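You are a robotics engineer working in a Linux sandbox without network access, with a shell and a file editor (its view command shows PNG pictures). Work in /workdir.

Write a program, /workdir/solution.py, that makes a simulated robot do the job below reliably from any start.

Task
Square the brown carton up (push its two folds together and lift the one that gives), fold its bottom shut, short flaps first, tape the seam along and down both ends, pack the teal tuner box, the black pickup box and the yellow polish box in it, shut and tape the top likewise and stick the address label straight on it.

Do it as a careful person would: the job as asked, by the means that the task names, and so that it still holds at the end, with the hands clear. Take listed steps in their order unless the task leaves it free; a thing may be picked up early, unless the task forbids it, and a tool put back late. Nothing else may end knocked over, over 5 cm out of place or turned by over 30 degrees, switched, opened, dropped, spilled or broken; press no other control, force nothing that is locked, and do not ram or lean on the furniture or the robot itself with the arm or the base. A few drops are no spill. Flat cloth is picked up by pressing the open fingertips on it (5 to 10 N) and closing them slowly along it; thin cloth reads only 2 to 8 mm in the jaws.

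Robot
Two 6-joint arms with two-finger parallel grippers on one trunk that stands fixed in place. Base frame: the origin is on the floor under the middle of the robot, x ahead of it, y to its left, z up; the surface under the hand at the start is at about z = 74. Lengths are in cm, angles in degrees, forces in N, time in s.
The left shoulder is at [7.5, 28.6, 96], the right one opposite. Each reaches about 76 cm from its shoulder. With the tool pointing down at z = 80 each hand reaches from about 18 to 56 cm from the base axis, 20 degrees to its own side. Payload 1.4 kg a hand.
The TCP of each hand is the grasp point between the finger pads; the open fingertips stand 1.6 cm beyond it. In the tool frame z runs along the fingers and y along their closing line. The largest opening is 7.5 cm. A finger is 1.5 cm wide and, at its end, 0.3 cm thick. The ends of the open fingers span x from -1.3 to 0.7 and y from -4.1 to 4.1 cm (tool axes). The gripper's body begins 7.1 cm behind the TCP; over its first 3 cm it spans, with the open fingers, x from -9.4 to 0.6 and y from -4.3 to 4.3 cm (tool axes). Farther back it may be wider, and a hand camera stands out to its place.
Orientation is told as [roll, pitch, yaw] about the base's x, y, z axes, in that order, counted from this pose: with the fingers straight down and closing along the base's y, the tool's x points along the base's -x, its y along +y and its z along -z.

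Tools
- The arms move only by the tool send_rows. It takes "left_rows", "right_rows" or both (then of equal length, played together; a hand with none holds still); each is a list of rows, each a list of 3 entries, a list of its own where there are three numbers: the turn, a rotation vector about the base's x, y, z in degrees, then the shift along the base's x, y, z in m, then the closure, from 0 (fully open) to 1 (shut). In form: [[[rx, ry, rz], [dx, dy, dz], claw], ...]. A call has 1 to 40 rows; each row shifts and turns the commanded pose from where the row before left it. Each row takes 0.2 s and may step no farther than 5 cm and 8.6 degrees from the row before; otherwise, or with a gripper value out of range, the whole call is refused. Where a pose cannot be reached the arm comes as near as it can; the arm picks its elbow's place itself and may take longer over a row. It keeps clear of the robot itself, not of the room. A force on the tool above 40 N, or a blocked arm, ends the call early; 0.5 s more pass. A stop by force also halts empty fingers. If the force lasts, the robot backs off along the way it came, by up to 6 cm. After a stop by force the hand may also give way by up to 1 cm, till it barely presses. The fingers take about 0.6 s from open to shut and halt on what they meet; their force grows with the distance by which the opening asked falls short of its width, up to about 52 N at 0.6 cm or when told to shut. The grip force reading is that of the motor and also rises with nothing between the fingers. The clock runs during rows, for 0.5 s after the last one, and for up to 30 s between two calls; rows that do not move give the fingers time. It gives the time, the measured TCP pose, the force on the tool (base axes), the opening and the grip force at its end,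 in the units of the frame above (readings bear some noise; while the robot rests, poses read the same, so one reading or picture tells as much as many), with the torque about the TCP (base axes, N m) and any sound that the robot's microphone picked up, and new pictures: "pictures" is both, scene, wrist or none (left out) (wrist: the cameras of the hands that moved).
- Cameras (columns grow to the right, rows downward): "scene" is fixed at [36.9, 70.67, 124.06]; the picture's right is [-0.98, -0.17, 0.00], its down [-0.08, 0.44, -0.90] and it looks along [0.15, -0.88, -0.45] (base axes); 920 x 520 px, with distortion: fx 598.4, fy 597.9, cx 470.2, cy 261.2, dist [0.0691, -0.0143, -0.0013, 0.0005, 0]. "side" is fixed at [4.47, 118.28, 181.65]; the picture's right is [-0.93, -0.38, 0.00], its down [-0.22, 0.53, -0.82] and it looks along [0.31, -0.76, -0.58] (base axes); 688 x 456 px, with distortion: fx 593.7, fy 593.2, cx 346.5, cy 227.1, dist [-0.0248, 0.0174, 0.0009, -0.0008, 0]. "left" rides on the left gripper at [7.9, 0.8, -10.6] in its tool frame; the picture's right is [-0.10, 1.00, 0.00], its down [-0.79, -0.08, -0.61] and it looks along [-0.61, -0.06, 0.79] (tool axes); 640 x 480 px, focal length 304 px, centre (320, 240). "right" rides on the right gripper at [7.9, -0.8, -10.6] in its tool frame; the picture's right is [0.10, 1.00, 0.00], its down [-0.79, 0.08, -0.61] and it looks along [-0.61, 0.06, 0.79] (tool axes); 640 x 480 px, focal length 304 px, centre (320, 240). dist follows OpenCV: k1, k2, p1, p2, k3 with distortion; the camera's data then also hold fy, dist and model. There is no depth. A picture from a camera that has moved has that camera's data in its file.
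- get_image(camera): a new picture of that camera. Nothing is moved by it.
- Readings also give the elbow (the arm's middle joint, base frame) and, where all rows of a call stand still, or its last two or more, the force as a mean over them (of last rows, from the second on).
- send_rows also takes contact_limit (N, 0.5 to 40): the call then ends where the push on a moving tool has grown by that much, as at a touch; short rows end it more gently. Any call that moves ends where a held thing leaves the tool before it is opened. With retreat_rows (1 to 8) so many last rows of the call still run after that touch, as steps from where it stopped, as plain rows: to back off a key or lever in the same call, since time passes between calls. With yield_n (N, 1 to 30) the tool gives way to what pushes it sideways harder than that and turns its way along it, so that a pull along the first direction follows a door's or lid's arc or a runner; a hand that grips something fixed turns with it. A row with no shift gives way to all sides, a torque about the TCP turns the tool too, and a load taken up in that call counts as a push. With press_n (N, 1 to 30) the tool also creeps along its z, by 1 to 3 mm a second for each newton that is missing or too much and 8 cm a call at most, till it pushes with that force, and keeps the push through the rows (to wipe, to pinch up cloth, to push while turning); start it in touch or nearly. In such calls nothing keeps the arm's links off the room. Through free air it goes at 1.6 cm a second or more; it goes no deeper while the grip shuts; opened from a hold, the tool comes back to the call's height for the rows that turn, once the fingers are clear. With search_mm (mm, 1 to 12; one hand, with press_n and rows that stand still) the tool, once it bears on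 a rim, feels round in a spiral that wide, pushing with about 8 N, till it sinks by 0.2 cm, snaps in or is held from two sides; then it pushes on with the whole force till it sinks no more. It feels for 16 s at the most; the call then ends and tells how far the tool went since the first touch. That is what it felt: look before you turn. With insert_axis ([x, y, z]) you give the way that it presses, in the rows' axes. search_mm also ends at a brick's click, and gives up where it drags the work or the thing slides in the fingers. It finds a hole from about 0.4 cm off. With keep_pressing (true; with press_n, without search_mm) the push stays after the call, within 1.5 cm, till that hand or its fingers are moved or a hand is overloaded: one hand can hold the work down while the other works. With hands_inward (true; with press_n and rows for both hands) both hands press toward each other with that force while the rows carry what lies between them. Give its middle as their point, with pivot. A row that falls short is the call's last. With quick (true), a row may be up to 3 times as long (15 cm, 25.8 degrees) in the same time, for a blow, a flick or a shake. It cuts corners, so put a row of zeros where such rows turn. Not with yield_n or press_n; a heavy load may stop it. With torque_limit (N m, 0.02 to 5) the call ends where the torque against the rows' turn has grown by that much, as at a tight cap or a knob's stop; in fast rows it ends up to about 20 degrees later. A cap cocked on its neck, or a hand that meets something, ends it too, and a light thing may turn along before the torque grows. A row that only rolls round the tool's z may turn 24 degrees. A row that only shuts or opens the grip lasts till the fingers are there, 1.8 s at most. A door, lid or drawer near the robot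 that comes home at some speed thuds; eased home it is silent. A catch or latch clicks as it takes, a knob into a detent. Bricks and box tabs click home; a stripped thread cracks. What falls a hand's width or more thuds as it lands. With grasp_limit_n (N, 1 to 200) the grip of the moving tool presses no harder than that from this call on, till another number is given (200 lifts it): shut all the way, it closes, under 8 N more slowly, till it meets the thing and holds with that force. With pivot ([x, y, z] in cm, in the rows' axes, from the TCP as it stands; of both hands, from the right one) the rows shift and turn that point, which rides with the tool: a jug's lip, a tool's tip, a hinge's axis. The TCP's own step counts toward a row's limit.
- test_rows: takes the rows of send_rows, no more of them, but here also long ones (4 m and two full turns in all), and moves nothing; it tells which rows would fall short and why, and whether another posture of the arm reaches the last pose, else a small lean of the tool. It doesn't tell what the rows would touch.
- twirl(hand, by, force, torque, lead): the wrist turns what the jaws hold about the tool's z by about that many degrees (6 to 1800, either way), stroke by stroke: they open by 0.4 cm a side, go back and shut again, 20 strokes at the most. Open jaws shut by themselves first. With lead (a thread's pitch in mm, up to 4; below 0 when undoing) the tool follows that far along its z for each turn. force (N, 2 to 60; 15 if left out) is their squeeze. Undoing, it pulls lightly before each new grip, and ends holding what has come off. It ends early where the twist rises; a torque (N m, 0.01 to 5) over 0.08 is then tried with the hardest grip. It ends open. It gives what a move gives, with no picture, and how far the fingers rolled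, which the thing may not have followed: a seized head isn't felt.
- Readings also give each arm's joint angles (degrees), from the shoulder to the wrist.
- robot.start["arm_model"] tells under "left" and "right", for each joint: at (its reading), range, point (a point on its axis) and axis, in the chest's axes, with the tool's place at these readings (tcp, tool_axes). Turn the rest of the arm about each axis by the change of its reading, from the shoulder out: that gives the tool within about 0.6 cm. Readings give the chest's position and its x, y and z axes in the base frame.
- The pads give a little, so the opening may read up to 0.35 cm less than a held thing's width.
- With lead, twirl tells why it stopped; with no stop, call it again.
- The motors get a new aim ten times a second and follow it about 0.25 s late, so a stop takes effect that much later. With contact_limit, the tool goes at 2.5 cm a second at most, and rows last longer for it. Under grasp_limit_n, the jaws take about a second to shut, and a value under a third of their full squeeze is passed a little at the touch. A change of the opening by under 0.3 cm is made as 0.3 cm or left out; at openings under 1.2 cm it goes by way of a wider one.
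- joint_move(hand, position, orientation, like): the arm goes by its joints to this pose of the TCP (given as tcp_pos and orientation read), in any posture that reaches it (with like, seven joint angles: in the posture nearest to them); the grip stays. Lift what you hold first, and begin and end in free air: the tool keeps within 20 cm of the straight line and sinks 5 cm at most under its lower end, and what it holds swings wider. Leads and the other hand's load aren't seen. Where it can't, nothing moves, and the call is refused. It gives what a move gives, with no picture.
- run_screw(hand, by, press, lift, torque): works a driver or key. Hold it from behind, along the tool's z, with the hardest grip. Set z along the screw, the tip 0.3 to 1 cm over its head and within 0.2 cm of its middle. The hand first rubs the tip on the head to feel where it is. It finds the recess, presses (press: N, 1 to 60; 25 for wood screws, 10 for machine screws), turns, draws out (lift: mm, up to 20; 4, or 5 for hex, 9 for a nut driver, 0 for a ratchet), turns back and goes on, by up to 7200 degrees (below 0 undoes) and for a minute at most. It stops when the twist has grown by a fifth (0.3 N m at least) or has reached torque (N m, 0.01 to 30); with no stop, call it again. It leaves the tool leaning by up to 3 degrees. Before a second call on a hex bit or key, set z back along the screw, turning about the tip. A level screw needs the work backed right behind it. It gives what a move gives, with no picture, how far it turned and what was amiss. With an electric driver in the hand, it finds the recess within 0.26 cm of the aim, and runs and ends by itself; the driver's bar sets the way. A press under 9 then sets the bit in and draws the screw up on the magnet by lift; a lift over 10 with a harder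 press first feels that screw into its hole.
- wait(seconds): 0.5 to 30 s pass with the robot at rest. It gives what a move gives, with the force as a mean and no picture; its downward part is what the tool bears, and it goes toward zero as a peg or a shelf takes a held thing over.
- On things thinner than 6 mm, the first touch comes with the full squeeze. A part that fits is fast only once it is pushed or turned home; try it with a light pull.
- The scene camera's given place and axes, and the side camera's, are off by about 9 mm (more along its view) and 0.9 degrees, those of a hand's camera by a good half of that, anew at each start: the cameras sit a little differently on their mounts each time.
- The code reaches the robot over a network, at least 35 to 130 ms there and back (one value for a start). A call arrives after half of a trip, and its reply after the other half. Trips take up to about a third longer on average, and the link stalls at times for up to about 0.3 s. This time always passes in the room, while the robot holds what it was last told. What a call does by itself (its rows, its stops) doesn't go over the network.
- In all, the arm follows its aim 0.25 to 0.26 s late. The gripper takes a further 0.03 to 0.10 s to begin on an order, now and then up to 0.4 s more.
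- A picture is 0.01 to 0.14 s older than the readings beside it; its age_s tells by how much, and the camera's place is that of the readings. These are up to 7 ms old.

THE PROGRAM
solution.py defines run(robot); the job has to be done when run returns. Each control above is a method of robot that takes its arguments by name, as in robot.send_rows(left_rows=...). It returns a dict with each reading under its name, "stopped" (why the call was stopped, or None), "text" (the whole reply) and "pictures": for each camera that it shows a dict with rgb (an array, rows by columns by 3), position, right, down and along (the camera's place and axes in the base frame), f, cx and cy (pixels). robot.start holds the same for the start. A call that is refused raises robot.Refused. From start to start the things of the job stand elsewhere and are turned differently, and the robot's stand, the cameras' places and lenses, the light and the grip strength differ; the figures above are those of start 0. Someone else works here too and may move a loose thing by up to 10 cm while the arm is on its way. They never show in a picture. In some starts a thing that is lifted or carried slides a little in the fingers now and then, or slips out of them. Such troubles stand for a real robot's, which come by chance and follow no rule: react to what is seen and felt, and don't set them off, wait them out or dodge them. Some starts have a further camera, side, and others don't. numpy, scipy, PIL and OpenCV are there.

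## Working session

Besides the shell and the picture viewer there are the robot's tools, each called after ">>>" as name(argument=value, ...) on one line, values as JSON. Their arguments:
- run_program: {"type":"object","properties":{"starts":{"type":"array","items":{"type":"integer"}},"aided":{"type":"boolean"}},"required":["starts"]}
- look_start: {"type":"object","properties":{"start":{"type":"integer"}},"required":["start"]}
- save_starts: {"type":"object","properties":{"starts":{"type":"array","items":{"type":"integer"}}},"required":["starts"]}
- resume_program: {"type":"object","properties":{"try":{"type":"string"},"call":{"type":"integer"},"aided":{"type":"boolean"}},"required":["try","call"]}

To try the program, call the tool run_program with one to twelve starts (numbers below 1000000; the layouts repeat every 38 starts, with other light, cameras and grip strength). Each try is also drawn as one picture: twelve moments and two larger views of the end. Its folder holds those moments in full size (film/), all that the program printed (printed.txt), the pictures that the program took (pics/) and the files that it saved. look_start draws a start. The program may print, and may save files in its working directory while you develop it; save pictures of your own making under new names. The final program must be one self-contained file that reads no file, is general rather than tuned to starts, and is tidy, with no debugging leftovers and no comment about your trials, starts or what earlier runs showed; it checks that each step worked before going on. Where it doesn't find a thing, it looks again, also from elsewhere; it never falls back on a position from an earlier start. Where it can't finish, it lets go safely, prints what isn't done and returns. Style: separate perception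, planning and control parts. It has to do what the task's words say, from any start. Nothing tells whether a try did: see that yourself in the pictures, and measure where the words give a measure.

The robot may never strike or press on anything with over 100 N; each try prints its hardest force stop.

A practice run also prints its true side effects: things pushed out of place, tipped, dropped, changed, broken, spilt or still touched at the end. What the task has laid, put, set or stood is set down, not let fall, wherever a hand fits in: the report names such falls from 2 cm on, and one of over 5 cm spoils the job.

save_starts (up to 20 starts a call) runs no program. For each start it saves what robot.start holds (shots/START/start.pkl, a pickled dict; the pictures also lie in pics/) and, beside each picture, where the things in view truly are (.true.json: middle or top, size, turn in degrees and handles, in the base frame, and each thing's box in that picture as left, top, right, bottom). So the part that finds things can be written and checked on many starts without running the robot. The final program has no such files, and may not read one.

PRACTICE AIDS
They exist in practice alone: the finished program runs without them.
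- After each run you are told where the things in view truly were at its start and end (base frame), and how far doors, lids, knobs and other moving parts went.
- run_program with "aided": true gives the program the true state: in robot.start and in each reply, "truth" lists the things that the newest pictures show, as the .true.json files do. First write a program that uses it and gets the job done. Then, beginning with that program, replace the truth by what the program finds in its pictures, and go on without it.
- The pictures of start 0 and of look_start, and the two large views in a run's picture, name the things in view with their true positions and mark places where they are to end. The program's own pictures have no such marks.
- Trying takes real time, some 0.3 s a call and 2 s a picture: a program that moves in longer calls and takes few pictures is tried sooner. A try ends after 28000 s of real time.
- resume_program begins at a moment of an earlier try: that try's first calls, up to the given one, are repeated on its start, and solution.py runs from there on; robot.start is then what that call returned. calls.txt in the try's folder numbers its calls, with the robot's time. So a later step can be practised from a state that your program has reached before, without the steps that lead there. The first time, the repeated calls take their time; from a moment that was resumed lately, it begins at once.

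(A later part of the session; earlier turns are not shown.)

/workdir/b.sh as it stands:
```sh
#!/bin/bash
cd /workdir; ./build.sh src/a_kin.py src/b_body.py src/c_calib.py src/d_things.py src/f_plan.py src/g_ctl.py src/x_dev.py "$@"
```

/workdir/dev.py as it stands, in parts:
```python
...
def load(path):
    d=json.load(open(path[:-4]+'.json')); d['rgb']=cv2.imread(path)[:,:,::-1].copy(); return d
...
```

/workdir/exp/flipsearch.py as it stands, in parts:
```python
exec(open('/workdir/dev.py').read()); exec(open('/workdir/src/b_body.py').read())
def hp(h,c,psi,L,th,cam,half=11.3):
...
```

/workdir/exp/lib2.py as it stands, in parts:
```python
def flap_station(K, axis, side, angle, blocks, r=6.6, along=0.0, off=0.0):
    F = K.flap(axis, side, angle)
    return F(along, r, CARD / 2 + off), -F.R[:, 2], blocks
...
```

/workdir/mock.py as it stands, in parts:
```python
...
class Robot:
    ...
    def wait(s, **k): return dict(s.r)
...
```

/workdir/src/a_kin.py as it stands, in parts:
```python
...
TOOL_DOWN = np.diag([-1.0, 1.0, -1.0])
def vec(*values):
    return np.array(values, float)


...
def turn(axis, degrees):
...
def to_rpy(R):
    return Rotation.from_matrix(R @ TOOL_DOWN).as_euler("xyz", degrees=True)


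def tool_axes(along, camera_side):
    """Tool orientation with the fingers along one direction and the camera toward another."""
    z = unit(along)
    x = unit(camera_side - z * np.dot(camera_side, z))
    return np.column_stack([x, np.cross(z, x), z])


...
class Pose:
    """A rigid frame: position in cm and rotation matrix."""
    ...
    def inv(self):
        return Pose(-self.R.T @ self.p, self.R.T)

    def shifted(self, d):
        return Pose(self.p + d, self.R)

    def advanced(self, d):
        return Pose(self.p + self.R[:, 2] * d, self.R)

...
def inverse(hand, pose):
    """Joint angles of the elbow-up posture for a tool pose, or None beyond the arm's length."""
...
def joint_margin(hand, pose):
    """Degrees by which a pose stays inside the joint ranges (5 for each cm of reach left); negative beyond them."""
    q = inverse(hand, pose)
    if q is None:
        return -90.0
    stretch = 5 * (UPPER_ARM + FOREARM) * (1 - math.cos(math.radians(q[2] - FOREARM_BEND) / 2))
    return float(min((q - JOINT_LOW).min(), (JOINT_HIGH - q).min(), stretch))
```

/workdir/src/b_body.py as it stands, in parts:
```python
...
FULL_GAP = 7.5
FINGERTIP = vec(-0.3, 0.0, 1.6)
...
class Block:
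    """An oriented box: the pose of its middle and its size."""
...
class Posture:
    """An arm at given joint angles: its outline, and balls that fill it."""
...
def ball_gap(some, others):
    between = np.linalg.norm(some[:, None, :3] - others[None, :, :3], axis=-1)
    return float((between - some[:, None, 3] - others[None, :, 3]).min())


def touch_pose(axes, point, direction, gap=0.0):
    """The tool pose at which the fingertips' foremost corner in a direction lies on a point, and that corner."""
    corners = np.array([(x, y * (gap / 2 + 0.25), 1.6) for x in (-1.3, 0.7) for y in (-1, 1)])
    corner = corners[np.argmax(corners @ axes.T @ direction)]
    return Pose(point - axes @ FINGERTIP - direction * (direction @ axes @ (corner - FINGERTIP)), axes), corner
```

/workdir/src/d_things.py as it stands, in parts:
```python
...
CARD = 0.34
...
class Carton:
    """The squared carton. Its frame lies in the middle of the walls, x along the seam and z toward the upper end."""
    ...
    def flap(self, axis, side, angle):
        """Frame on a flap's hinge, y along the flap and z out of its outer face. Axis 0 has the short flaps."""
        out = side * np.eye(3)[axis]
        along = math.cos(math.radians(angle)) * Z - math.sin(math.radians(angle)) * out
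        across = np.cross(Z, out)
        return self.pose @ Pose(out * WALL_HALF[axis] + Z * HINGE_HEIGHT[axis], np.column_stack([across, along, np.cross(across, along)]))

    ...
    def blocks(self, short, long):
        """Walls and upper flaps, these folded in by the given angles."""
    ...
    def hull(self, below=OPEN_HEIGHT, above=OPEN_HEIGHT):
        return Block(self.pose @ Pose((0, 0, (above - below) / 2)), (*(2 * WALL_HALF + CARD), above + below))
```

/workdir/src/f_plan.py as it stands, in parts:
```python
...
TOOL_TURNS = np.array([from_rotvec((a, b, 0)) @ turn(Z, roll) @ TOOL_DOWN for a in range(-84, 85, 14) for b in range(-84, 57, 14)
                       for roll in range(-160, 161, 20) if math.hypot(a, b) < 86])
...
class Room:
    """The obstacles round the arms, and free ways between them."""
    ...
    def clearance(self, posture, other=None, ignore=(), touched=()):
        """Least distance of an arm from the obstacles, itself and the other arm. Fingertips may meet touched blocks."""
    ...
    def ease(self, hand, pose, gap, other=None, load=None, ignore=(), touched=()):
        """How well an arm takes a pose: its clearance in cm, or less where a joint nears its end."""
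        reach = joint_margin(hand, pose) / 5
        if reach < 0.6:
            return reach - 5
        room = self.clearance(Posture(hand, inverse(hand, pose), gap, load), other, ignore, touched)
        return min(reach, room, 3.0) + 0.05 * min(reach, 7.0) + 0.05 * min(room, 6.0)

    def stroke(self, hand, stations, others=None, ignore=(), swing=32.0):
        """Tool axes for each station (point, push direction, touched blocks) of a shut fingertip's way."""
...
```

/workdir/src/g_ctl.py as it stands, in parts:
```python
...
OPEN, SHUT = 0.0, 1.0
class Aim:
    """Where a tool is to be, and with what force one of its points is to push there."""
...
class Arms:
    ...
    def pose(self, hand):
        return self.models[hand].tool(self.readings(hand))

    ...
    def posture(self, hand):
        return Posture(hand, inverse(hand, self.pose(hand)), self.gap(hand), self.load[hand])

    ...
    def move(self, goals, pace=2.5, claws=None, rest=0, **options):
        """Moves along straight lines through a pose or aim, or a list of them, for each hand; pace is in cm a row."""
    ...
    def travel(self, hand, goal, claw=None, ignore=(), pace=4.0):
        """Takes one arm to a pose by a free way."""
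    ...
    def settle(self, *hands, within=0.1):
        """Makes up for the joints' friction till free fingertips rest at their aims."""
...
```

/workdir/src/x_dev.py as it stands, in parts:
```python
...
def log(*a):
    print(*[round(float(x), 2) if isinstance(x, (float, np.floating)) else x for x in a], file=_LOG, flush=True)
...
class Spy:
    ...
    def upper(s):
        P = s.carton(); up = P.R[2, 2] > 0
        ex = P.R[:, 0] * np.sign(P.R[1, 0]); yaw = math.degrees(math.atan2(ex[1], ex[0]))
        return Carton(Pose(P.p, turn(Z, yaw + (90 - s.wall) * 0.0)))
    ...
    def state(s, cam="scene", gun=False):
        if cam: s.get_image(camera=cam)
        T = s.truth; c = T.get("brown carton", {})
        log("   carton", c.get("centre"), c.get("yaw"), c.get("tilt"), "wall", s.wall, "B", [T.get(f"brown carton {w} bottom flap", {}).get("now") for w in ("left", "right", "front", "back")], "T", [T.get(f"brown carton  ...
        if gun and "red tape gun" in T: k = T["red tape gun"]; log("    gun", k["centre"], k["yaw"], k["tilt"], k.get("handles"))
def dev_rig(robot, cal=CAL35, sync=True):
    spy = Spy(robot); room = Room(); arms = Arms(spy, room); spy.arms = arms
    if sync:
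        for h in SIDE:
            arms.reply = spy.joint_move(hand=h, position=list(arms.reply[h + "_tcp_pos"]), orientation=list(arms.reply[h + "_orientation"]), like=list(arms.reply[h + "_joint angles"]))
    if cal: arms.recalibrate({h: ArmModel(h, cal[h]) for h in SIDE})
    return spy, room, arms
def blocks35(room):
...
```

```bash
cd /workdir
cat > exp/lib3.py <<'E'

def flap_push(K, axis, side, angle):
    return -K.flap(axis, side, angle).R[:, 2] * (3.2, 4.2)[axis] * min(1.0, angle / 50)
def fold_aims(room, hand, K, axis, side, angles, blocks, others=None, r=6.8, along=0.0):
    st = [flap_station(K, axis, side, angles[0], blocks(angles[0]), r, along, 2.5)] + [flap_station(K, axis, side, a, blocks(a), r, along) for a in angles]
    Rs = room.stroke(hand, st, others, ignore=("carton",))
    aims = []
    for k, (R, (p, d, b), a) in enumerate(zip(Rs, st, (0,) + tuple(angles))):
        P, corner = touch_pose(R, p, d)
        log(hand, a, P(FINGERTIP), to_rpy(P.R).round(), "margin", joint_margin(hand, P), "ease", room.ease(hand, P, 0, others and others[k], None, ("carton",), b))
        aims.append(Aim(P, flap_push(K, axis, side, a), corner))
    return aims
def spanning(K, angle, tilt, y, off=0.0, r=7.4):
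    ey = K.pose.R[:, 1]
    R = tool_axes(-Z * math.cos(math.radians(tilt)) - ey * math.sin(math.radians(tilt)), ey)
    corner = vec(0.7, FULL_GAP / 2, 1.6)
    return Aim(Pose(K.flap(0, 1, angle)(y, r, CARD / 2 + off) - R @ corner, R), flap_push(K, 0, 1, angle), corner)
def close_end(spy, room, arms, K):
    post = lambda h, aim, gap=0.0: Posture(h, inverse(h, aim.pose), gap)
    angles = (0, 25, 50, 72, 92)
    tilts = (34, 32, 28, 24, 22)
    Y0 = 3.4
    L = [spanning(K, 0, tilts[0], Y0, 2.0)] + [spanning(K, a, t, Y0) for a, t in zip(angles, tilts)]
    for a, aim in zip((0,) + angles, L): log("L", a, "margin", joint_margin("left", aim.pose), room.clearance(post("left", aim, 7.5), None, ("carton",), K.blocks(a, 0)))
    Rr = fold_aims(room, "right", K, 0, -1, (0, 27, 55, 80, 103), lambda a: K.blocks(a, 0), [post("left", a, 7.5) for a in L], r=6.0, along=-0.5)
    arms.travel("left", L[0].pose.shifted(Z * 3.5), OPEN); arms.travel("right", Rr[0].pose, SHUT)
    arms.move({"left": L[0]}); arms.settle("left", "right")
    arms.move({"left": L[1:], "right": Rr[1:]}, pace=1.2, rest=3); spy.state(); spy.state("left")
    log("L tips in K", K.pose.inv()(arms.pose("left")([(0.7, 3.75, 1.6), (0.7, -3.75, 1.6)])).tolist())
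    hold = Aim(L[-1].pose, -Z * 5, vec(0.7, 0, 1.6))
    arms.move({"left": hold, "right": [Aim(a.pose) for a in Rr[-2::-1]]}, pace=1.5); spy.state()
    K = spy.upper(); room.blocks["carton"] = K.hull()
    me = arms.posture("left")
    far = lambda a: K.blocks(92, 0)[:6] + K.blocks(92, a)[6:]
    F = fold_aims(room, "right", K, 1, -1, (0, 20, 40, 58, 75, 90), far, [me] * 5 + [None] * 2, r=6.8)
    arms.travel("right", F[0].pose)
    arms.move({"right": F[1:5]}, pace=0.9); spy.state(); spy.state("left")
    arms.move({"left": arms.aim["left"].pose.advanced(-11)}, pace=1.5); spy.state()
    arms.travel("left", arms.aim["left"].pose.shifted(vec(-6, 8, 0)), SHUT)
    F[-1].push = -Z * 9
    arms.move({"right": F[5:]}, pace=0.9); spy.state()
    K = spy.upper(); room.blocks["carton"] = K.hull()
    near = lambda a: K.blocks(92, a)[:6] + K.blocks(92, 90)[6:]
    N = fold_aims(room, "left", K, 1, 1, (0, 22, 45, 68, 90), near, [arms.posture("right")] * 6, r=6.3)
    arms.travel("left", N[0].pose, SHUT)
    N[-1].push = -Z * 8
    arms.move({"left": N[1:]}, pace=0.9); spy.state(); spy.state("right")
    spy.wait(seconds=6)
    arms.move({"left": [Aim(a.pose) for a in N[-2:1:-1]], "right": [Aim(a.pose) for a in F[-2:2:-1]]}, pace=1.2); spy.state()
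E
cat > exp/e23.py <<'E'
def run(robot):
    spy, room, arms = dev_rig(robot); blocks35(room)
    spy.state(); spy.state("side")
    K = spy.upper(); room.blocks["carton"] = K.hull(); log(K.pose.p, K.pose.yaw)
    close_end(spy, room, arms, K)
E
./b.sh exp/lib2.py exp/lib3.py exp/e23.py; python3 - <<'E'
import pickle
f=open('/workdir/runs/032_start35/replies.pkl','rb'); n,r,_=pickle.load(f); f.close()
n2,r2,T=pickle.load(open('/workdir/runs/036_start35/replies.pkl','rb'))
print(T.keys())
T={'brown carton':dict(name='brown carton',centre=[36.5,2.5,87.1],yaw=-111,tilt=90),'brown carton left wall':dict(name='brown carton left wall',axis=[0,0,1],now=84.6)}
pickle.dump((1,r,T),open('/workdir/runs/032_start35/replies.pkl','wb'))
E
./mock.py runs/032_start35; grep -v '^#' /tmp/mock/log.txt | grep -v carton
```

```text
dict_keys(['brown carton', 'teal tuner box', 'brown carton inside', 'black pickup box', 'yellow polish box', 'address label', 'brown carton right bottom flap', 'brown carton left bottom flap', 'brown carton right wall', 'brown carton left wall', 'brown carton right top flap', 'brown carton left top flap', 'brown carton back bottom flap', 'brown carton front bottom flap', 'brown carton back wall', 'red tape gun', 'brown carton back top flap'])
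[43.82 -1.12 87.1 ] 69.0
L 0 margin 41.56 4.21
L 0 margin 41.03 1.47
L 25 margin 38.02 2.42
L 50 margin 34.47 2.68
L 72 margin 32.51 1.92
L 92 margin 34.6 1.26Traceback (most recent call last):
  File "/workdir/./mock.py", line 36, in <module>
    t = time.time(); R = Robot(); G['run'](R); print('mock ok; robot time', round(R.r['t'] - r['t']), 'cpu', round(time.time() - t))
                                  ~~~~~~~~^^^
  File "/workdir/solution.py", line 828, in run
    close_end(spy, room, arms, K)
    ~~~~~~~~~^^^^^^^^^^^^^^^^^^^^
  File "/workdir/solution.py", line 799, in close_end
    Rr = fold_aims(room, "right", K, 0, -1, (0, 27, 55, 80, 103), lambda a: K.blocks(a, 0), [post("left", a, 7.5) for a in L], r=6.0, along=-0.5)
  File "/workdir/solution.py", line 780, in fold_aims
    Rs = room.stroke(hand, st, others, ignore=("carton",))
  File "/workdir/solution.py", line 489, in stroke
    raise Trouble(f"the {hand} hand has no room for a stroke")
<run_path>.Trouble: the right hand has no room for a stroke
```

```bash
cd /workdir; cat > /tmp/t.py <<'E'
exec(open('/workdir/dev.py').read())
os.chdir('/tmp'); exec(open('/workdir/src/x_dev.py').read()); log=lambda *a: print(*[round(x,1) if isinstance(x,float) else x for x in a]); exec(open('/workdir/exp/lib2.py').read()); exec(open('/workdir/exp/lib3.py').read())
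room=Room(); blocks35(room)
K=Carton(Pose((43.8,-1.15,87.1),turn(Z,69)))
me=Posture('left',inverse('left',spanning(K,92,22,3.4).pose),7.5)
for r in (6,5,4.2):
  for al in (0,1.5,3):
    p,d,b=flap_station(K,0,-1,100,K.blocks(100,0),r,al)
    e=[room.ease('right',touch_pose(R,p,d)[0],0,me,None,(),b) if R[:,2]@d>0.2 else -9 for R in TOOL_TURNS]; k=np.argmax(e)
    print(r,al,round(e[k],2),to_rpy(TOOL_TURNS[k]).round(),K.pose.R.T@TOOL_TURNS[k][:,2],K.pose.R.T@TOOL_TURNS[k][:,0])
E
python3 /tmp/t.py
```

```text
6 0 0.79 [ 59.  -4. -42.] [ 0.79 -0.35 -0.51] [ 0.36  0.93 -0.08]
6 1.5 0.98 [ 59.  -4. -42.] [ 0.79 -0.35 -0.51] [ 0.36  0.93 -0.08]
6 3 1.2 [ 57. -21. -32.] [ 0.79 -0.35 -0.51] [ 0.17  0.92 -0.36]
5 0 1.47 [ 50.   5. -38.] [ 0.75 -0.17 -0.64] [0.29 0.95 0.08]
5 1.5 1.25 [ 50. -37. -18.] [ 0.79 -0.35 -0.51] [-0.04  0.79 -0.61]
5 3 1.48 [ 50. -37. -18.] [ 0.79 -0.35 -0.51] [-0.04  0.79 -0.61]
4.2 0 1.84 [ 50.   5. -38.] [ 0.75 -0.17 -0.64] [0.29 0.95 0.08]
4.2 1.5 1.63 [ 50. -37. -18.] [ 0.79 -0.35 -0.51] [-0.04  0.79 -0.61]
4.2 3 1.63 [ 50. -37. -18.] [ 0.79 -0.35 -0.51] [-0.04  0.79 -0.61]
```

```bash
cd /workdir; cat > /tmp/t.py <<'E'
exec(open('/workdir/dev.py').read())
ROLLER=vec(14.15,-5.05,0)
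def grasp(flip,al,xg):
    z=vec(math.sin(math.radians(al)),0,-math.cos(math.radians(al)))
    return Pose((xg,-1.7,0),tool_axes(z, X if flip else -X))
def gun_at(p,e,h):
    a=math.radians(h); hd=e*math.cos(a)+Z*math.sin(a); zg=np.cross(Z,e); R=np.column_stack([-hd,np.cross(zg,-hd),zg])
    return Pose(p-R@ROLLER,R)
def path(c,psi,top,h0=88):
    e=turn(Z,psi)@X; c=vec(*c,top); L=12.5
    return [gun_at(c-e*(L+2)-Z*6,e,h0),gun_at(c-e*L+Z*1.2,e,h0),gun_at(c-e*5+Z*1.2,e,80),gun_at(c+e*L+Z*1.2,e,36),gun_at(c+e*L-Z*6,e,36),gun_at(c+e*L-Z*6,e,62)]
print('psi  ',[ (cx) for cx in (33,38,44,50)])
for cy in (-5,0,5):
  for psi in (20,30,40,50,60,75,90):
    row=[]
    for cx in (33,38,44,50):
        b=max((round(min(joint_margin('left',P@grasp(1,al,-6)) for top in (92.4,84.5) for P in path((cx,cy),psi,top))),al) for al in (-20,-10,0,10,20,30))
        row.append(b)
    print(cy,psi,row)
for al in (-20,0,20):
  for p in ((32,22),(40,22),(46,20),(40,15)):
    print(al,p,[(yaw,round(joint_margin('left',Pose((*p,76.9),turn(Z,yaw))@Pose((6,1.7,0))@grasp(1,al,-6)))) for yaw in (0,30,45,60,75,90)])
E
python3 /tmp/t.py
```

```text
psi   [33, 38, 44, 50]
-5 20 [(22, 0), (16, 0), (2, -10), (-90, 30)]
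-5 30 [(27, 10), (26, 0), (13, 0), (-10, -20)]
-5 40 [(33, 10), (33, 10), (30, 0), (12, -10)]
-5 50 [(32, 20), (34, 10), (40, 10), (36, 0)]
-5 60 [(31, 20), (28, 20), (32, 10), (31, 10)]
-5 75 [(6, 20), (12, 10), (16, 10), (12, 0)]
-5 90 [(-62, 0), (-22, 0), (-9, 0), (-13, -10)]
0 20 [(15, 10), (15, 0), (-2, -10), (-90, 30)]
0 30 [(21, 10), (21, 10), (14, 0), (-16, -20)]
0 40 [(26, 10), (27, 10), (26, 0), (11, 0)]
0 50 [(30, 10), (33, 10), (34, 10), (31, 0)]
0 60 [(31, 20), (32, 20), (34, 20), (42, 10)]
0 75 [(16, 20), (23, 20), (20, 10), (24, 10)]
0 90 [(-12, 10), (-2, 10), (9, 10), (0, 0)]
5 20 [(10, 10), (7, 0), (-5, -10), (-90, 30)]
5 30 [(15, 10), (16, 10), (13, 0), (-23, -20)]
5 40 [(20, 10), (21, 10), (25, 0), (9, 0)]
5 50 [(25, 10), (27, 10), (28, 10), (28, 0)]
5 60 [(23, 20), (30, 10), (35, 10), (37, 10)]
5 75 [(24, 30), (27, 20), (33, 20), (29, 10)]
5 90 [(1, 30), (9, 20), (11, 10), (17, 10)]
-20 (32, 22) [(0, -47), (30, -19), (45, -4), (60, 11), (75, 27), (90, 38)]
-20 (40, 22) [(0, -50), (30, -22), (45, -8), (60, 8), (75, 23), (90, 39)]
-20 (46, 20) [(0, -49), (30, -21), (45, -6), (60, 9), (75, 25), (90, 41)]
-20 (40, 15) [(0, -40), (30, -12), (45, 3), (60, 19), (75, 35), (90, 51)]
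0 (32, 22) [(0, -42), (30, -7), (45, 9), (60, 24), (75, 39), (90, 45)]
0 (40, 22) [(0, -47), (30, -13), (45, 3), (60, 18), (75, 33), (90, 48)]
0 (46, 20) [(0, -46), (30, -13), (45, 3), (60, 18), (75, 33), (90, 44)]
0 (40, 15) [(0, -35), (30, -2), (45, 13), (60, 29), (75, 43), (90, 49)]
20 (32, 22) [(0, -37), (30, 3), (45, 21), (60, 37), (75, 48), (90, 51)]
20 (40, 22) [(0, -45), (30, -7), (45, 11), (60, 28), (75, 43), (90, 43)]
20 (46, 20) [(0, -45), (30, -8), (45, 9), (60, 26), (75, 41), (90, 32)]
20 (40, 15) [(0, -32), (30, 5), (45, 22), (60, 38), (75, 42), (90, 34)]
```

```bash
cd /workdir; cat > /tmp/t.py <<'E'
exec(open('/workdir/dev.py').read())
ROLLER=vec(14.15,-5.05,0)
GUN=np.array([(3.7+3.3*math.cos(a),0.9+3.3*math.sin(a),z,2.1) for a in np.arange(8)*math.pi/4 for z in(-1,1)]+[(x,-1.7,0,1.8) for x in (-14,-11.5,-9,-6.5,-4)]+[(x,y,z,1.4) for x,y in((14.15,-5.05),(12.9,-2.6),(10.5,-4)) for z in(-1.6,1.6)])
def grasp(flip,al,xg):
    z=vec(math.sin(math.radians(al)),0,-math.cos(math.radians(al)))
    return Pose((xg,-1.7,0),tool_axes(z, X if flip else -X))
def gun_at(p,e,h):
    a=math.radians(h); hd=e*math.cos(a)+Z*math.sin(a); zg=np.cross(Z,e); R=np.column_stack([-hd,np.cross(zg,-hd),zg])
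    return Pose(p-R@ROLLER,R)
def path(c,psi,top,h0=88):
    e=turn(Z,psi)@X; c=vec(*c,top); L=12.5
    return [gun_at(c-e*(L+2)-Z*6,e,h0),gun_at(c-e*L+Z*1.2,e,h0),gun_at(c-e*6+Z*1.2,e,85),gun_at(c+e*L+Z*1.2,e,36),gun_at(c+e*L-Z*6,e,36),gun_at(c+e*L-Z*6,e,62)]
room=Room(); room.blocks["wall"] = Block(Pose((50, -56, 100)), (200, 20, 200))
G=grasp(1,10,-6); load=np.column_stack([G.inv()(GUN[:,:3]),GUN[:,3]])
for cx in (34,44,49):
 for cy in (-3,3):
  for psi in (35,45,55,65,75):
   row=[]
   for top in (92.4,84.5):
    pp=path((cx,cy),psi,top); m=min(joint_margin('left',P@G) for P in pp)
    if m<0: row.append(round(m)); continue
    L=[Posture('left',inverse('left',P@G),2,load) for P in pp[:3]]
    K=Pose((cx,cy,top),turn(Z,psi)); blk=[Block(K@Pose((0,0,-5.3)),(22.7,16.7,10.6))]
    best=(-9,)
    for xh in (2,8):
      for R in TOOL_TURNS:
        if R[2,2]>-0.3: continue
        P=touch_pose(R,K(xh,0,0),-Z)[0]
        if joint_margin('right',P)<12: continue
        me=Posture('right',inverse('right',P),0)
        e=min(ball_gap(me.bulk,l.bulk) for l in L)
        if e>best[0]:
            e=min(e,2*room.clearance(me,None,(),blk))
            if e>best[0]: best=(round(e,1),xh,tuple(int(v) for v in to_rpy(R)),round(joint_margin('right',P)))
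    row.append((round(m),best))
   print(cx,cy,psi,row)
E
time python3 /tmp/t.py
```

```text
34 -3 35 [(27, (4.7, 8, (-23, -54, 132), 32)), (27, (4.6, 8, (6, -57, 96), 32))]
34 -3 45 [(34, (2.9, 2, (28, -58, 83), 19)), (34, (3.3, 2, (28, -58, 83), 26))]
34 -3 55 [(41, (0.5, 2, (27, 36, -30), 34)), (25, (1.1, 2, (48, -45, 58), 26))]
34 -3 65 [(29, (-1.3, 2, (-6, -62, 123), 20)), (17, (-0.2, 2, (27, 36, -30), 44))]
34 -3 75 [(17, (-2.1, 2, (-62, 3, 118), 31)), (9, (-1.9, 2, (-25, 44, -90), 23))]
34 3 35 [(20, (6.2, 8, (6, -57, 96), 35)), (20, (6.2, 8, (6, -57, 96), 35))]
34 3 45 [(25, (4.0, 8, (-37, -54, 159), 18)), (25, (4.5, 8, (-6, -62, 123), 26))]
34 3 55 [(31, (2.2, 2, (28, -58, 83), 26)), (29, (3.1, 2, (18, -68, 107), 13))]
34 3 65 [(33, (-0.1, 2, (58, -29, 43), 26)), (19, (0.9, 2, (18, -68, 107), 15))]
34 3 75 [(20, (-1.6, 2, (58, -29, 43), 26)), (11, (-1.2, 2, (27, 36, -30), 42))]
44 -3 35 [(8, (3.7, 2, (47, -37, 42), 16)), (20, (3.8, 2, (54, -21, 28), 23))]
44 -3 45 [(34, (1.2, 2, (54, -21, 28), 15)), (34, (1.7, 2, (32, -50, 64), 31))]
44 -3 55 [(42, (-0.2, 2, (11, 43, -55), 16)), (38, (0.3, 2, (-8, 43, -83), 21))]
44 -3 65 [(40, (-1.3, 2, (-70, -20, 94), 48)), (28, (-1.7, 2, (57, -5, 17), 26))]
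44 -3 75 [(24, (-0.1, 2, (70, -20, -94), 15)), (19, (-1.4, 2, (67, -28, -78), 37))]
44 3 35 [(7, (3.8, 8, (3, -71, 97), 17)), (18, (4.6, 8, (-23, -54, 132), 13))]
44 3 45 [(27, (2.0, 8, (-43, -63, 147), 22)), (27, (3.0, 8, (3, -71, 97), 22))]
44 3 55 [(34, (0.3, 2, (11, 43, -55), 14)), (34, (0.5, 2, (27, 36, -30), 17))]
44 3 65 [(41, (-0.1, 8, (-71, 1, 79), 19)), (30, (-0.8, 2, (62, -45, 31), 20))]
44 3 75 [(40, (0.4, 8, (-71, 1, 79), 18)), (21, (-1.8, 2, (-54, -56, 71), 46))]
49 -3 35 [-90, -90]
49 -3 45 [(13, (1.1, 2, (3, -71, 97), 17)), (24, (1.1, 2, (3, -71, 97), 17))]
49 -3 55 [(41, (-0.9, 2, (-69, 9, 93), 41)), (42, (-1.1, 2, (3, -71, 97), 17))]
49 -3 65 [(32, (-0.1, 2, (70, -20, -94), 22)), (34, (-1.9, 2, (54, -56, -71), 34))]
49 -3 75 [(16, (0.2, 2, (70, -20, -94), 22)), (25, (-1.3, 2, (69, -9, -86), 20))]
49 3 35 [-90, -90]
49 3 45 [(10, (1.1, 2, (3, -71, 97), 19)), (21, (1.1, 2, (3, -71, 97), 19))]
49 3 55 [(35, (-0.3, 2, (3, -71, 97), 19)), (35, (-0.3, 2, (3, -71, 97), 19))]
49 3 65 [(43, (0.4, 8, (-69, -9, 86), 30)), (37, (-1.0, 8, (-71, 1, 79), 13))]
49 3 75 [(37, (0.5, 2, (70, -20, -94), 16)), (27, (-0.5, 2, (69, -9, -86), 16))]
real	0m21.004s
user	0m21.056s
sys	0m0.056s
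```

```bash
cd /workdir; python3 - <<'E'
s=open('/tmp/t.py').read()
s=s[:s.index('for cx in (34')]
s+='''
for cx in (33,39,45):
 for cy in (-3,3):
  for psi in (36,42,48):
   row=[]
   for top in (92.4,84.5):
    pp=path((cx,cy),psi,top); m=min(joint_margin('left',P@G) for P in pp)
    if m<0: row.append(round(m)); continue
    L=[Posture('left',inverse('left',P@G),2,load) for P in pp[:3]]
    K=Pose((cx,cy,top),turn(Z,psi)); blk=[Block(K@Pose((0,0,-5.3)),(22.7,16.7,10.6))]
    for de in (20,35,50):
      best=(-9,)
      for xh in (2,5,7.5):
       for lam in (0,10,20,30,40):
        R=K.R@turn(Z,de)@turn(Y,-lam)@TOOL_DOWN
        P=Pose(K(xh,0,0)-R@vec(.7,0,1.6),R)
        mm=min(joint_margin('right',P),joint_margin('right',P.shifted(Z*6)))
        if mm<6: continue
        me=Posture('right',inverse('right',P),7.5)
        e=min(ball_gap(me.bulk,l.bulk) for l in L)
        e=min(e,2*room.clearance(me,None,(),blk))
        if e>best[0]: best=(round(e,1),xh,lam,round(mm))
      row.append(best)
    row.append(round(m))
   print(cx,cy,psi,row)
'''
open('/tmp/t2.py','w').write(s)
E
time python3 /tmp/t2.py
```

```text
33 -3 36 [(-1.5, 5, 30, 37), (0.1, 7.5, 40, 46), (1.1, 5, 40, 38), 28, (-1.9, 5, 30, 54), (0.1, 7.5, 40, 64), (1.0, 7.5, 40, 54), 28]
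33 -3 42 [(-2.3, 7.5, 40, 50), (-1.2, 5, 40, 45), (-0.0, 2, 40, 36), 32, (-2.3, 5, 20, 38), (-1.2, 5, 40, 61), (0.2, 7.5, 40, 50), 32]
33 -3 48 [(-3.1, 5, 20, 18), (-2.1, 5, 40, 42), (-0.9, 7.5, 40, 28), 36, (-2.4, 5, 20, 37), (-1.8, 2, 40, 55), (-1.1, 7.5, 40, 45), 30]
33 3 36 [(-0.9, 5, 30, 28), (0.3, 7.5, 40, 36), (2.1, 7.5, 40, 27), 20, (-1.0, 7.5, 20, 16), (0.3, 7.5, 40, 56), (2.1, 7.5, 40, 47), 20]
33 3 42 [(-1.6, 5, 30, 27), (0.1, 7.5, 40, 33), (1.1, 7.5, 40, 23), 23, (-1.8, 5, 30, 48), (0.1, 7.5, 40, 53), (1.2, 7.5, 40, 42), 23]
33 3 48 [(-2.2, 7.5, 40, 37), (-1.2, 5, 40, 40), (0.0, 2, 40, 33), 27, (-2.3, 7.5, 40, 57), (-1.2, 5, 40, 59), (0.3, 7.5, 40, 38), 27]
39 -3 36 [(-2.2, 7.5, 40, 37), (-1.2, 5, 40, 40), (0.1, 7.5, 40, 19), 28, (-2.2, 7.5, 40, 57), (-1.1, 7.5, 40, 50), (0.4, 7.5, 40, 38), 28]
39 -3 42 [(-3.0, 7.5, 40, 35), (-1.7, 5, 40, 37), (-0.7, 2, 40, 28), 32, (-2.7, 5, 20, 25), (-1.8, 2, 40, 58), (-1.0, 7.5, 40, 33), 32]
39 -3 48 [(-3.3, 5, 30, 23), (-2.7, 2, 40, 37), (-2.1, 2, 40, 22), 36, (-3.0, 5, 20, 24), (-2.3, 2, 40, 54), (-2.4, 7.5, 40, 29), 36]
39 3 36 [(-1.6, 5, 30, 10), (0.1, 7.5, 40, 16), (1.3, 7.5, 40, 7), 21, (-1.6, 5, 30, 30), (0.1, 7.5, 40, 35), (1.3, 7.5, 40, 25), 21]
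39 3 42 [(-2.2, 7.5, 40, 20), (-1.1, 7.5, 40, 13), (0.1, 2, 40, 25), 25, (-2.2, 7.5, 40, 39), (-1.2, 7.5, 40, 31), (0.2, 7.5, 40, 20), 25]
39 3 48 [(-3.0, 7.5, 40, 18), (-1.9, 5, 40, 20), (-0.7, 2, 40, 20), 28, (-3.0, 5, 20, 7), (-1.8, 2, 40, 52), (-0.8, 2, 40, 39), 28]
45 -3 36 [(-2.9, 7.5, 40, 16), (-1.6, 5, 40, 18), (-0.4, 2, 40, 18), 6, (-3.0, 2, 40, 59), (-1.5, 5, 40, 37), (-0.3, 2, 40, 38), 18]
45 -3 42 [(-3.4, 5, 40, 24), (-2.6, 2, 40, 26), (-1.9, 2, 40, 13), 23, (-3.4, 5, 40, 43), (-2.2, 2, 40, 46), (-1.5, 7.5, 40, 8), 32]
45 -3 48 [(-3.4, 7.5, 40, 11), (-2.9, 2, 40, 22), (-3.3, 2, 40, 7), 36, (-3.4, 7.5, 40, 29), (-2.5, 2, 40, 41), (-3.2, 5, 40, 14), 36]
45 3 36 [(-2.6, 2, 40, 25), (-1.2, 2, 40, 19), (0.1, 2, 40, 8), 5, (-2.2, 7.5, 40, 19), (-0.6, 7.5, 40, 12), (0.5, 5, 40, 12), 16]
45 3 42 [(-3.0, 2, 40, 23), (-1.7, 2, 40, 15), (-9,), 20, (-2.6, 7.5, 40, 17), (-1.4, 5, 40, 20), (-0.2, 2, 40, 21), 25]
45 3 48 [(-3.4, 5, 40, 8), (-2.5, 2, 40, 11), (-9,), 29, (-3.2, 7.5, 40, 15), (-2.2, 2, 40, 29), (-1.7, 2, 40, 15), 29]
real	0m1.477s
user	0m1.598s
sys	0m0.076s
```

```bash
cd /workdir; python3 - <<'E'
s=open('/tmp/t.py').read()
s=s[:s.index('for cx in (33') if 'for cx in (33' in s else s.index('for cx in (34')]
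s+='''
for cx in (33,39,45):
 for cy in (-3,3):
  for psi in (30,36,42,48):
   row=[]
   for top in (92.4,84.5):
    pp=path((cx,cy),psi,top); m=min(joint_margin('left',P@G) for P in pp)
    if m<0: row.append(round(m)); continue
    L=[Posture('left',inverse('left',P@G),2,load) for P in pp[:3]]
    K=Pose((cx,cy,top),turn(Z,psi)); blk=[Block(K@Pose((0,0,-5.3)),(22.7,16.7,10.6))]
    best=(-9,)
    for de in (50,65,80,95):
      for xh in (0,3,6):
       for rho in (-30,-15,0,15,30):
        R=K.R@turn(Z,de)@turn(X,rho)@turn(Y,4)@tool_axes(X-Z,X+Z)
        P=Pose(K(xh,2,0)-R@vec(-1.3,0,1.6),R)
        mm=min(joint_margin('right',P),joint_margin('right',P.shifted(Z*2)))
        if mm<6: continue
        me=Posture('right',inverse('right',P),0)
        e=min(mm/4,min(ball_gap(me.bulk,l.bulk) for l in L))
        if e>best[0]: best=(round(e,1),de,xh,rho,round(mm))
    row.append(best)
    row.append(round(m))
   print(cx,cy,psi,row)
'''
open('/tmp/t2.py','w').write(s)
E
time python3 /tmp/t2.py
```

```text
33 -3 30 [(5.6, 95, 6, -15, 32), 24, (5.9, 95, 6, -15, 39), 24]
33 -3 36 [(4.4, 80, 6, -15, 26), 28, (4.2, 80, 6, -15, 26), 28]
33 -3 42 [(2.8, 65, 3, 15, 15), 32, (3.0, 80, 3, 0, 34), 32]
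33 -3 48 [(1.6, 65, 3, 0, 22), 36, (1.4, 80, 3, -15, 42), 30]
33 3 30 [(5.9, 95, 6, -15, 30), 17, (6.3, 95, 6, 0, 25), 17]
33 3 36 [(5.9, 95, 6, -15, 27), 20, (5.9, 95, 6, -15, 37), 20]
33 3 42 [(4.4, 80, 6, -15, 24), 23, (4.8, 80, 6, 0, 24), 23]
33 3 48 [(2.9, 95, 3, -15, 15), 27, (3.3, 80, 3, 0, 29), 27]
39 -3 30 [(4.4, 80, 6, -15, 23), 18, (5.0, 80, 6, 0, 23), 24]
39 -3 36 [(3.2, 95, 3, -15, 15), 28, (3.5, 80, 3, 0, 30), 28]
39 -3 42 [(1.7, 65, 3, 0, 19), 32, (2.2, 65, 3, 15, 20), 32]
39 -3 48 [(0.1, 50, 3, 15, 7), 36, (1.1, 50, 3, 30, 9), 36]
39 3 30 [(3.8, 80, 6, -15, 15), 17, (5.9, 95, 6, -15, 24), 18]
39 3 36 [(4.4, 80, 6, -15, 22), 21, (4.4, 80, 6, -15, 22), 21]
39 3 42 [(3.2, 80, 6, -15, 22), 25, (3.7, 80, 6, -15, 29), 25]
39 3 48 [(1.7, 65, 3, 0, 18), 28, (2.0, 65, 3, 15, 13), 28]
45 -3 30 [-90, (4.2, 80, 6, -15, 27), 1]
45 -3 36 [(1.8, 80, 6, -30, 34), 6, (2.5, 65, 3, 15, 14), 18]
45 -3 42 [(0.8, 65, 3, 0, 16), 23, (1.3, 65, 3, 0, 23), 32]
45 -3 48 [(-0.7, 80, 0, -15, 11), 36, (-0.6, 50, 3, 15, 11), 36]
45 3 30 [-90, (4.4, 80, 6, -15, 19), 0]
45 3 36 [(1.8, 80, 6, -30, 26), 5, (3.5, 80, 6, -15, 14), 16]
45 3 42 [(1.8, 80, 6, -30, 20), 20, (1.8, 80, 6, -30, 30), 25]
45 3 48 [(0.0, 65, 6, -30, 21), 29, (1.0, 80, 3, -15, 9), 29]
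real	0m1.457s
user	0m1.400s
sys	0m0.065s
```

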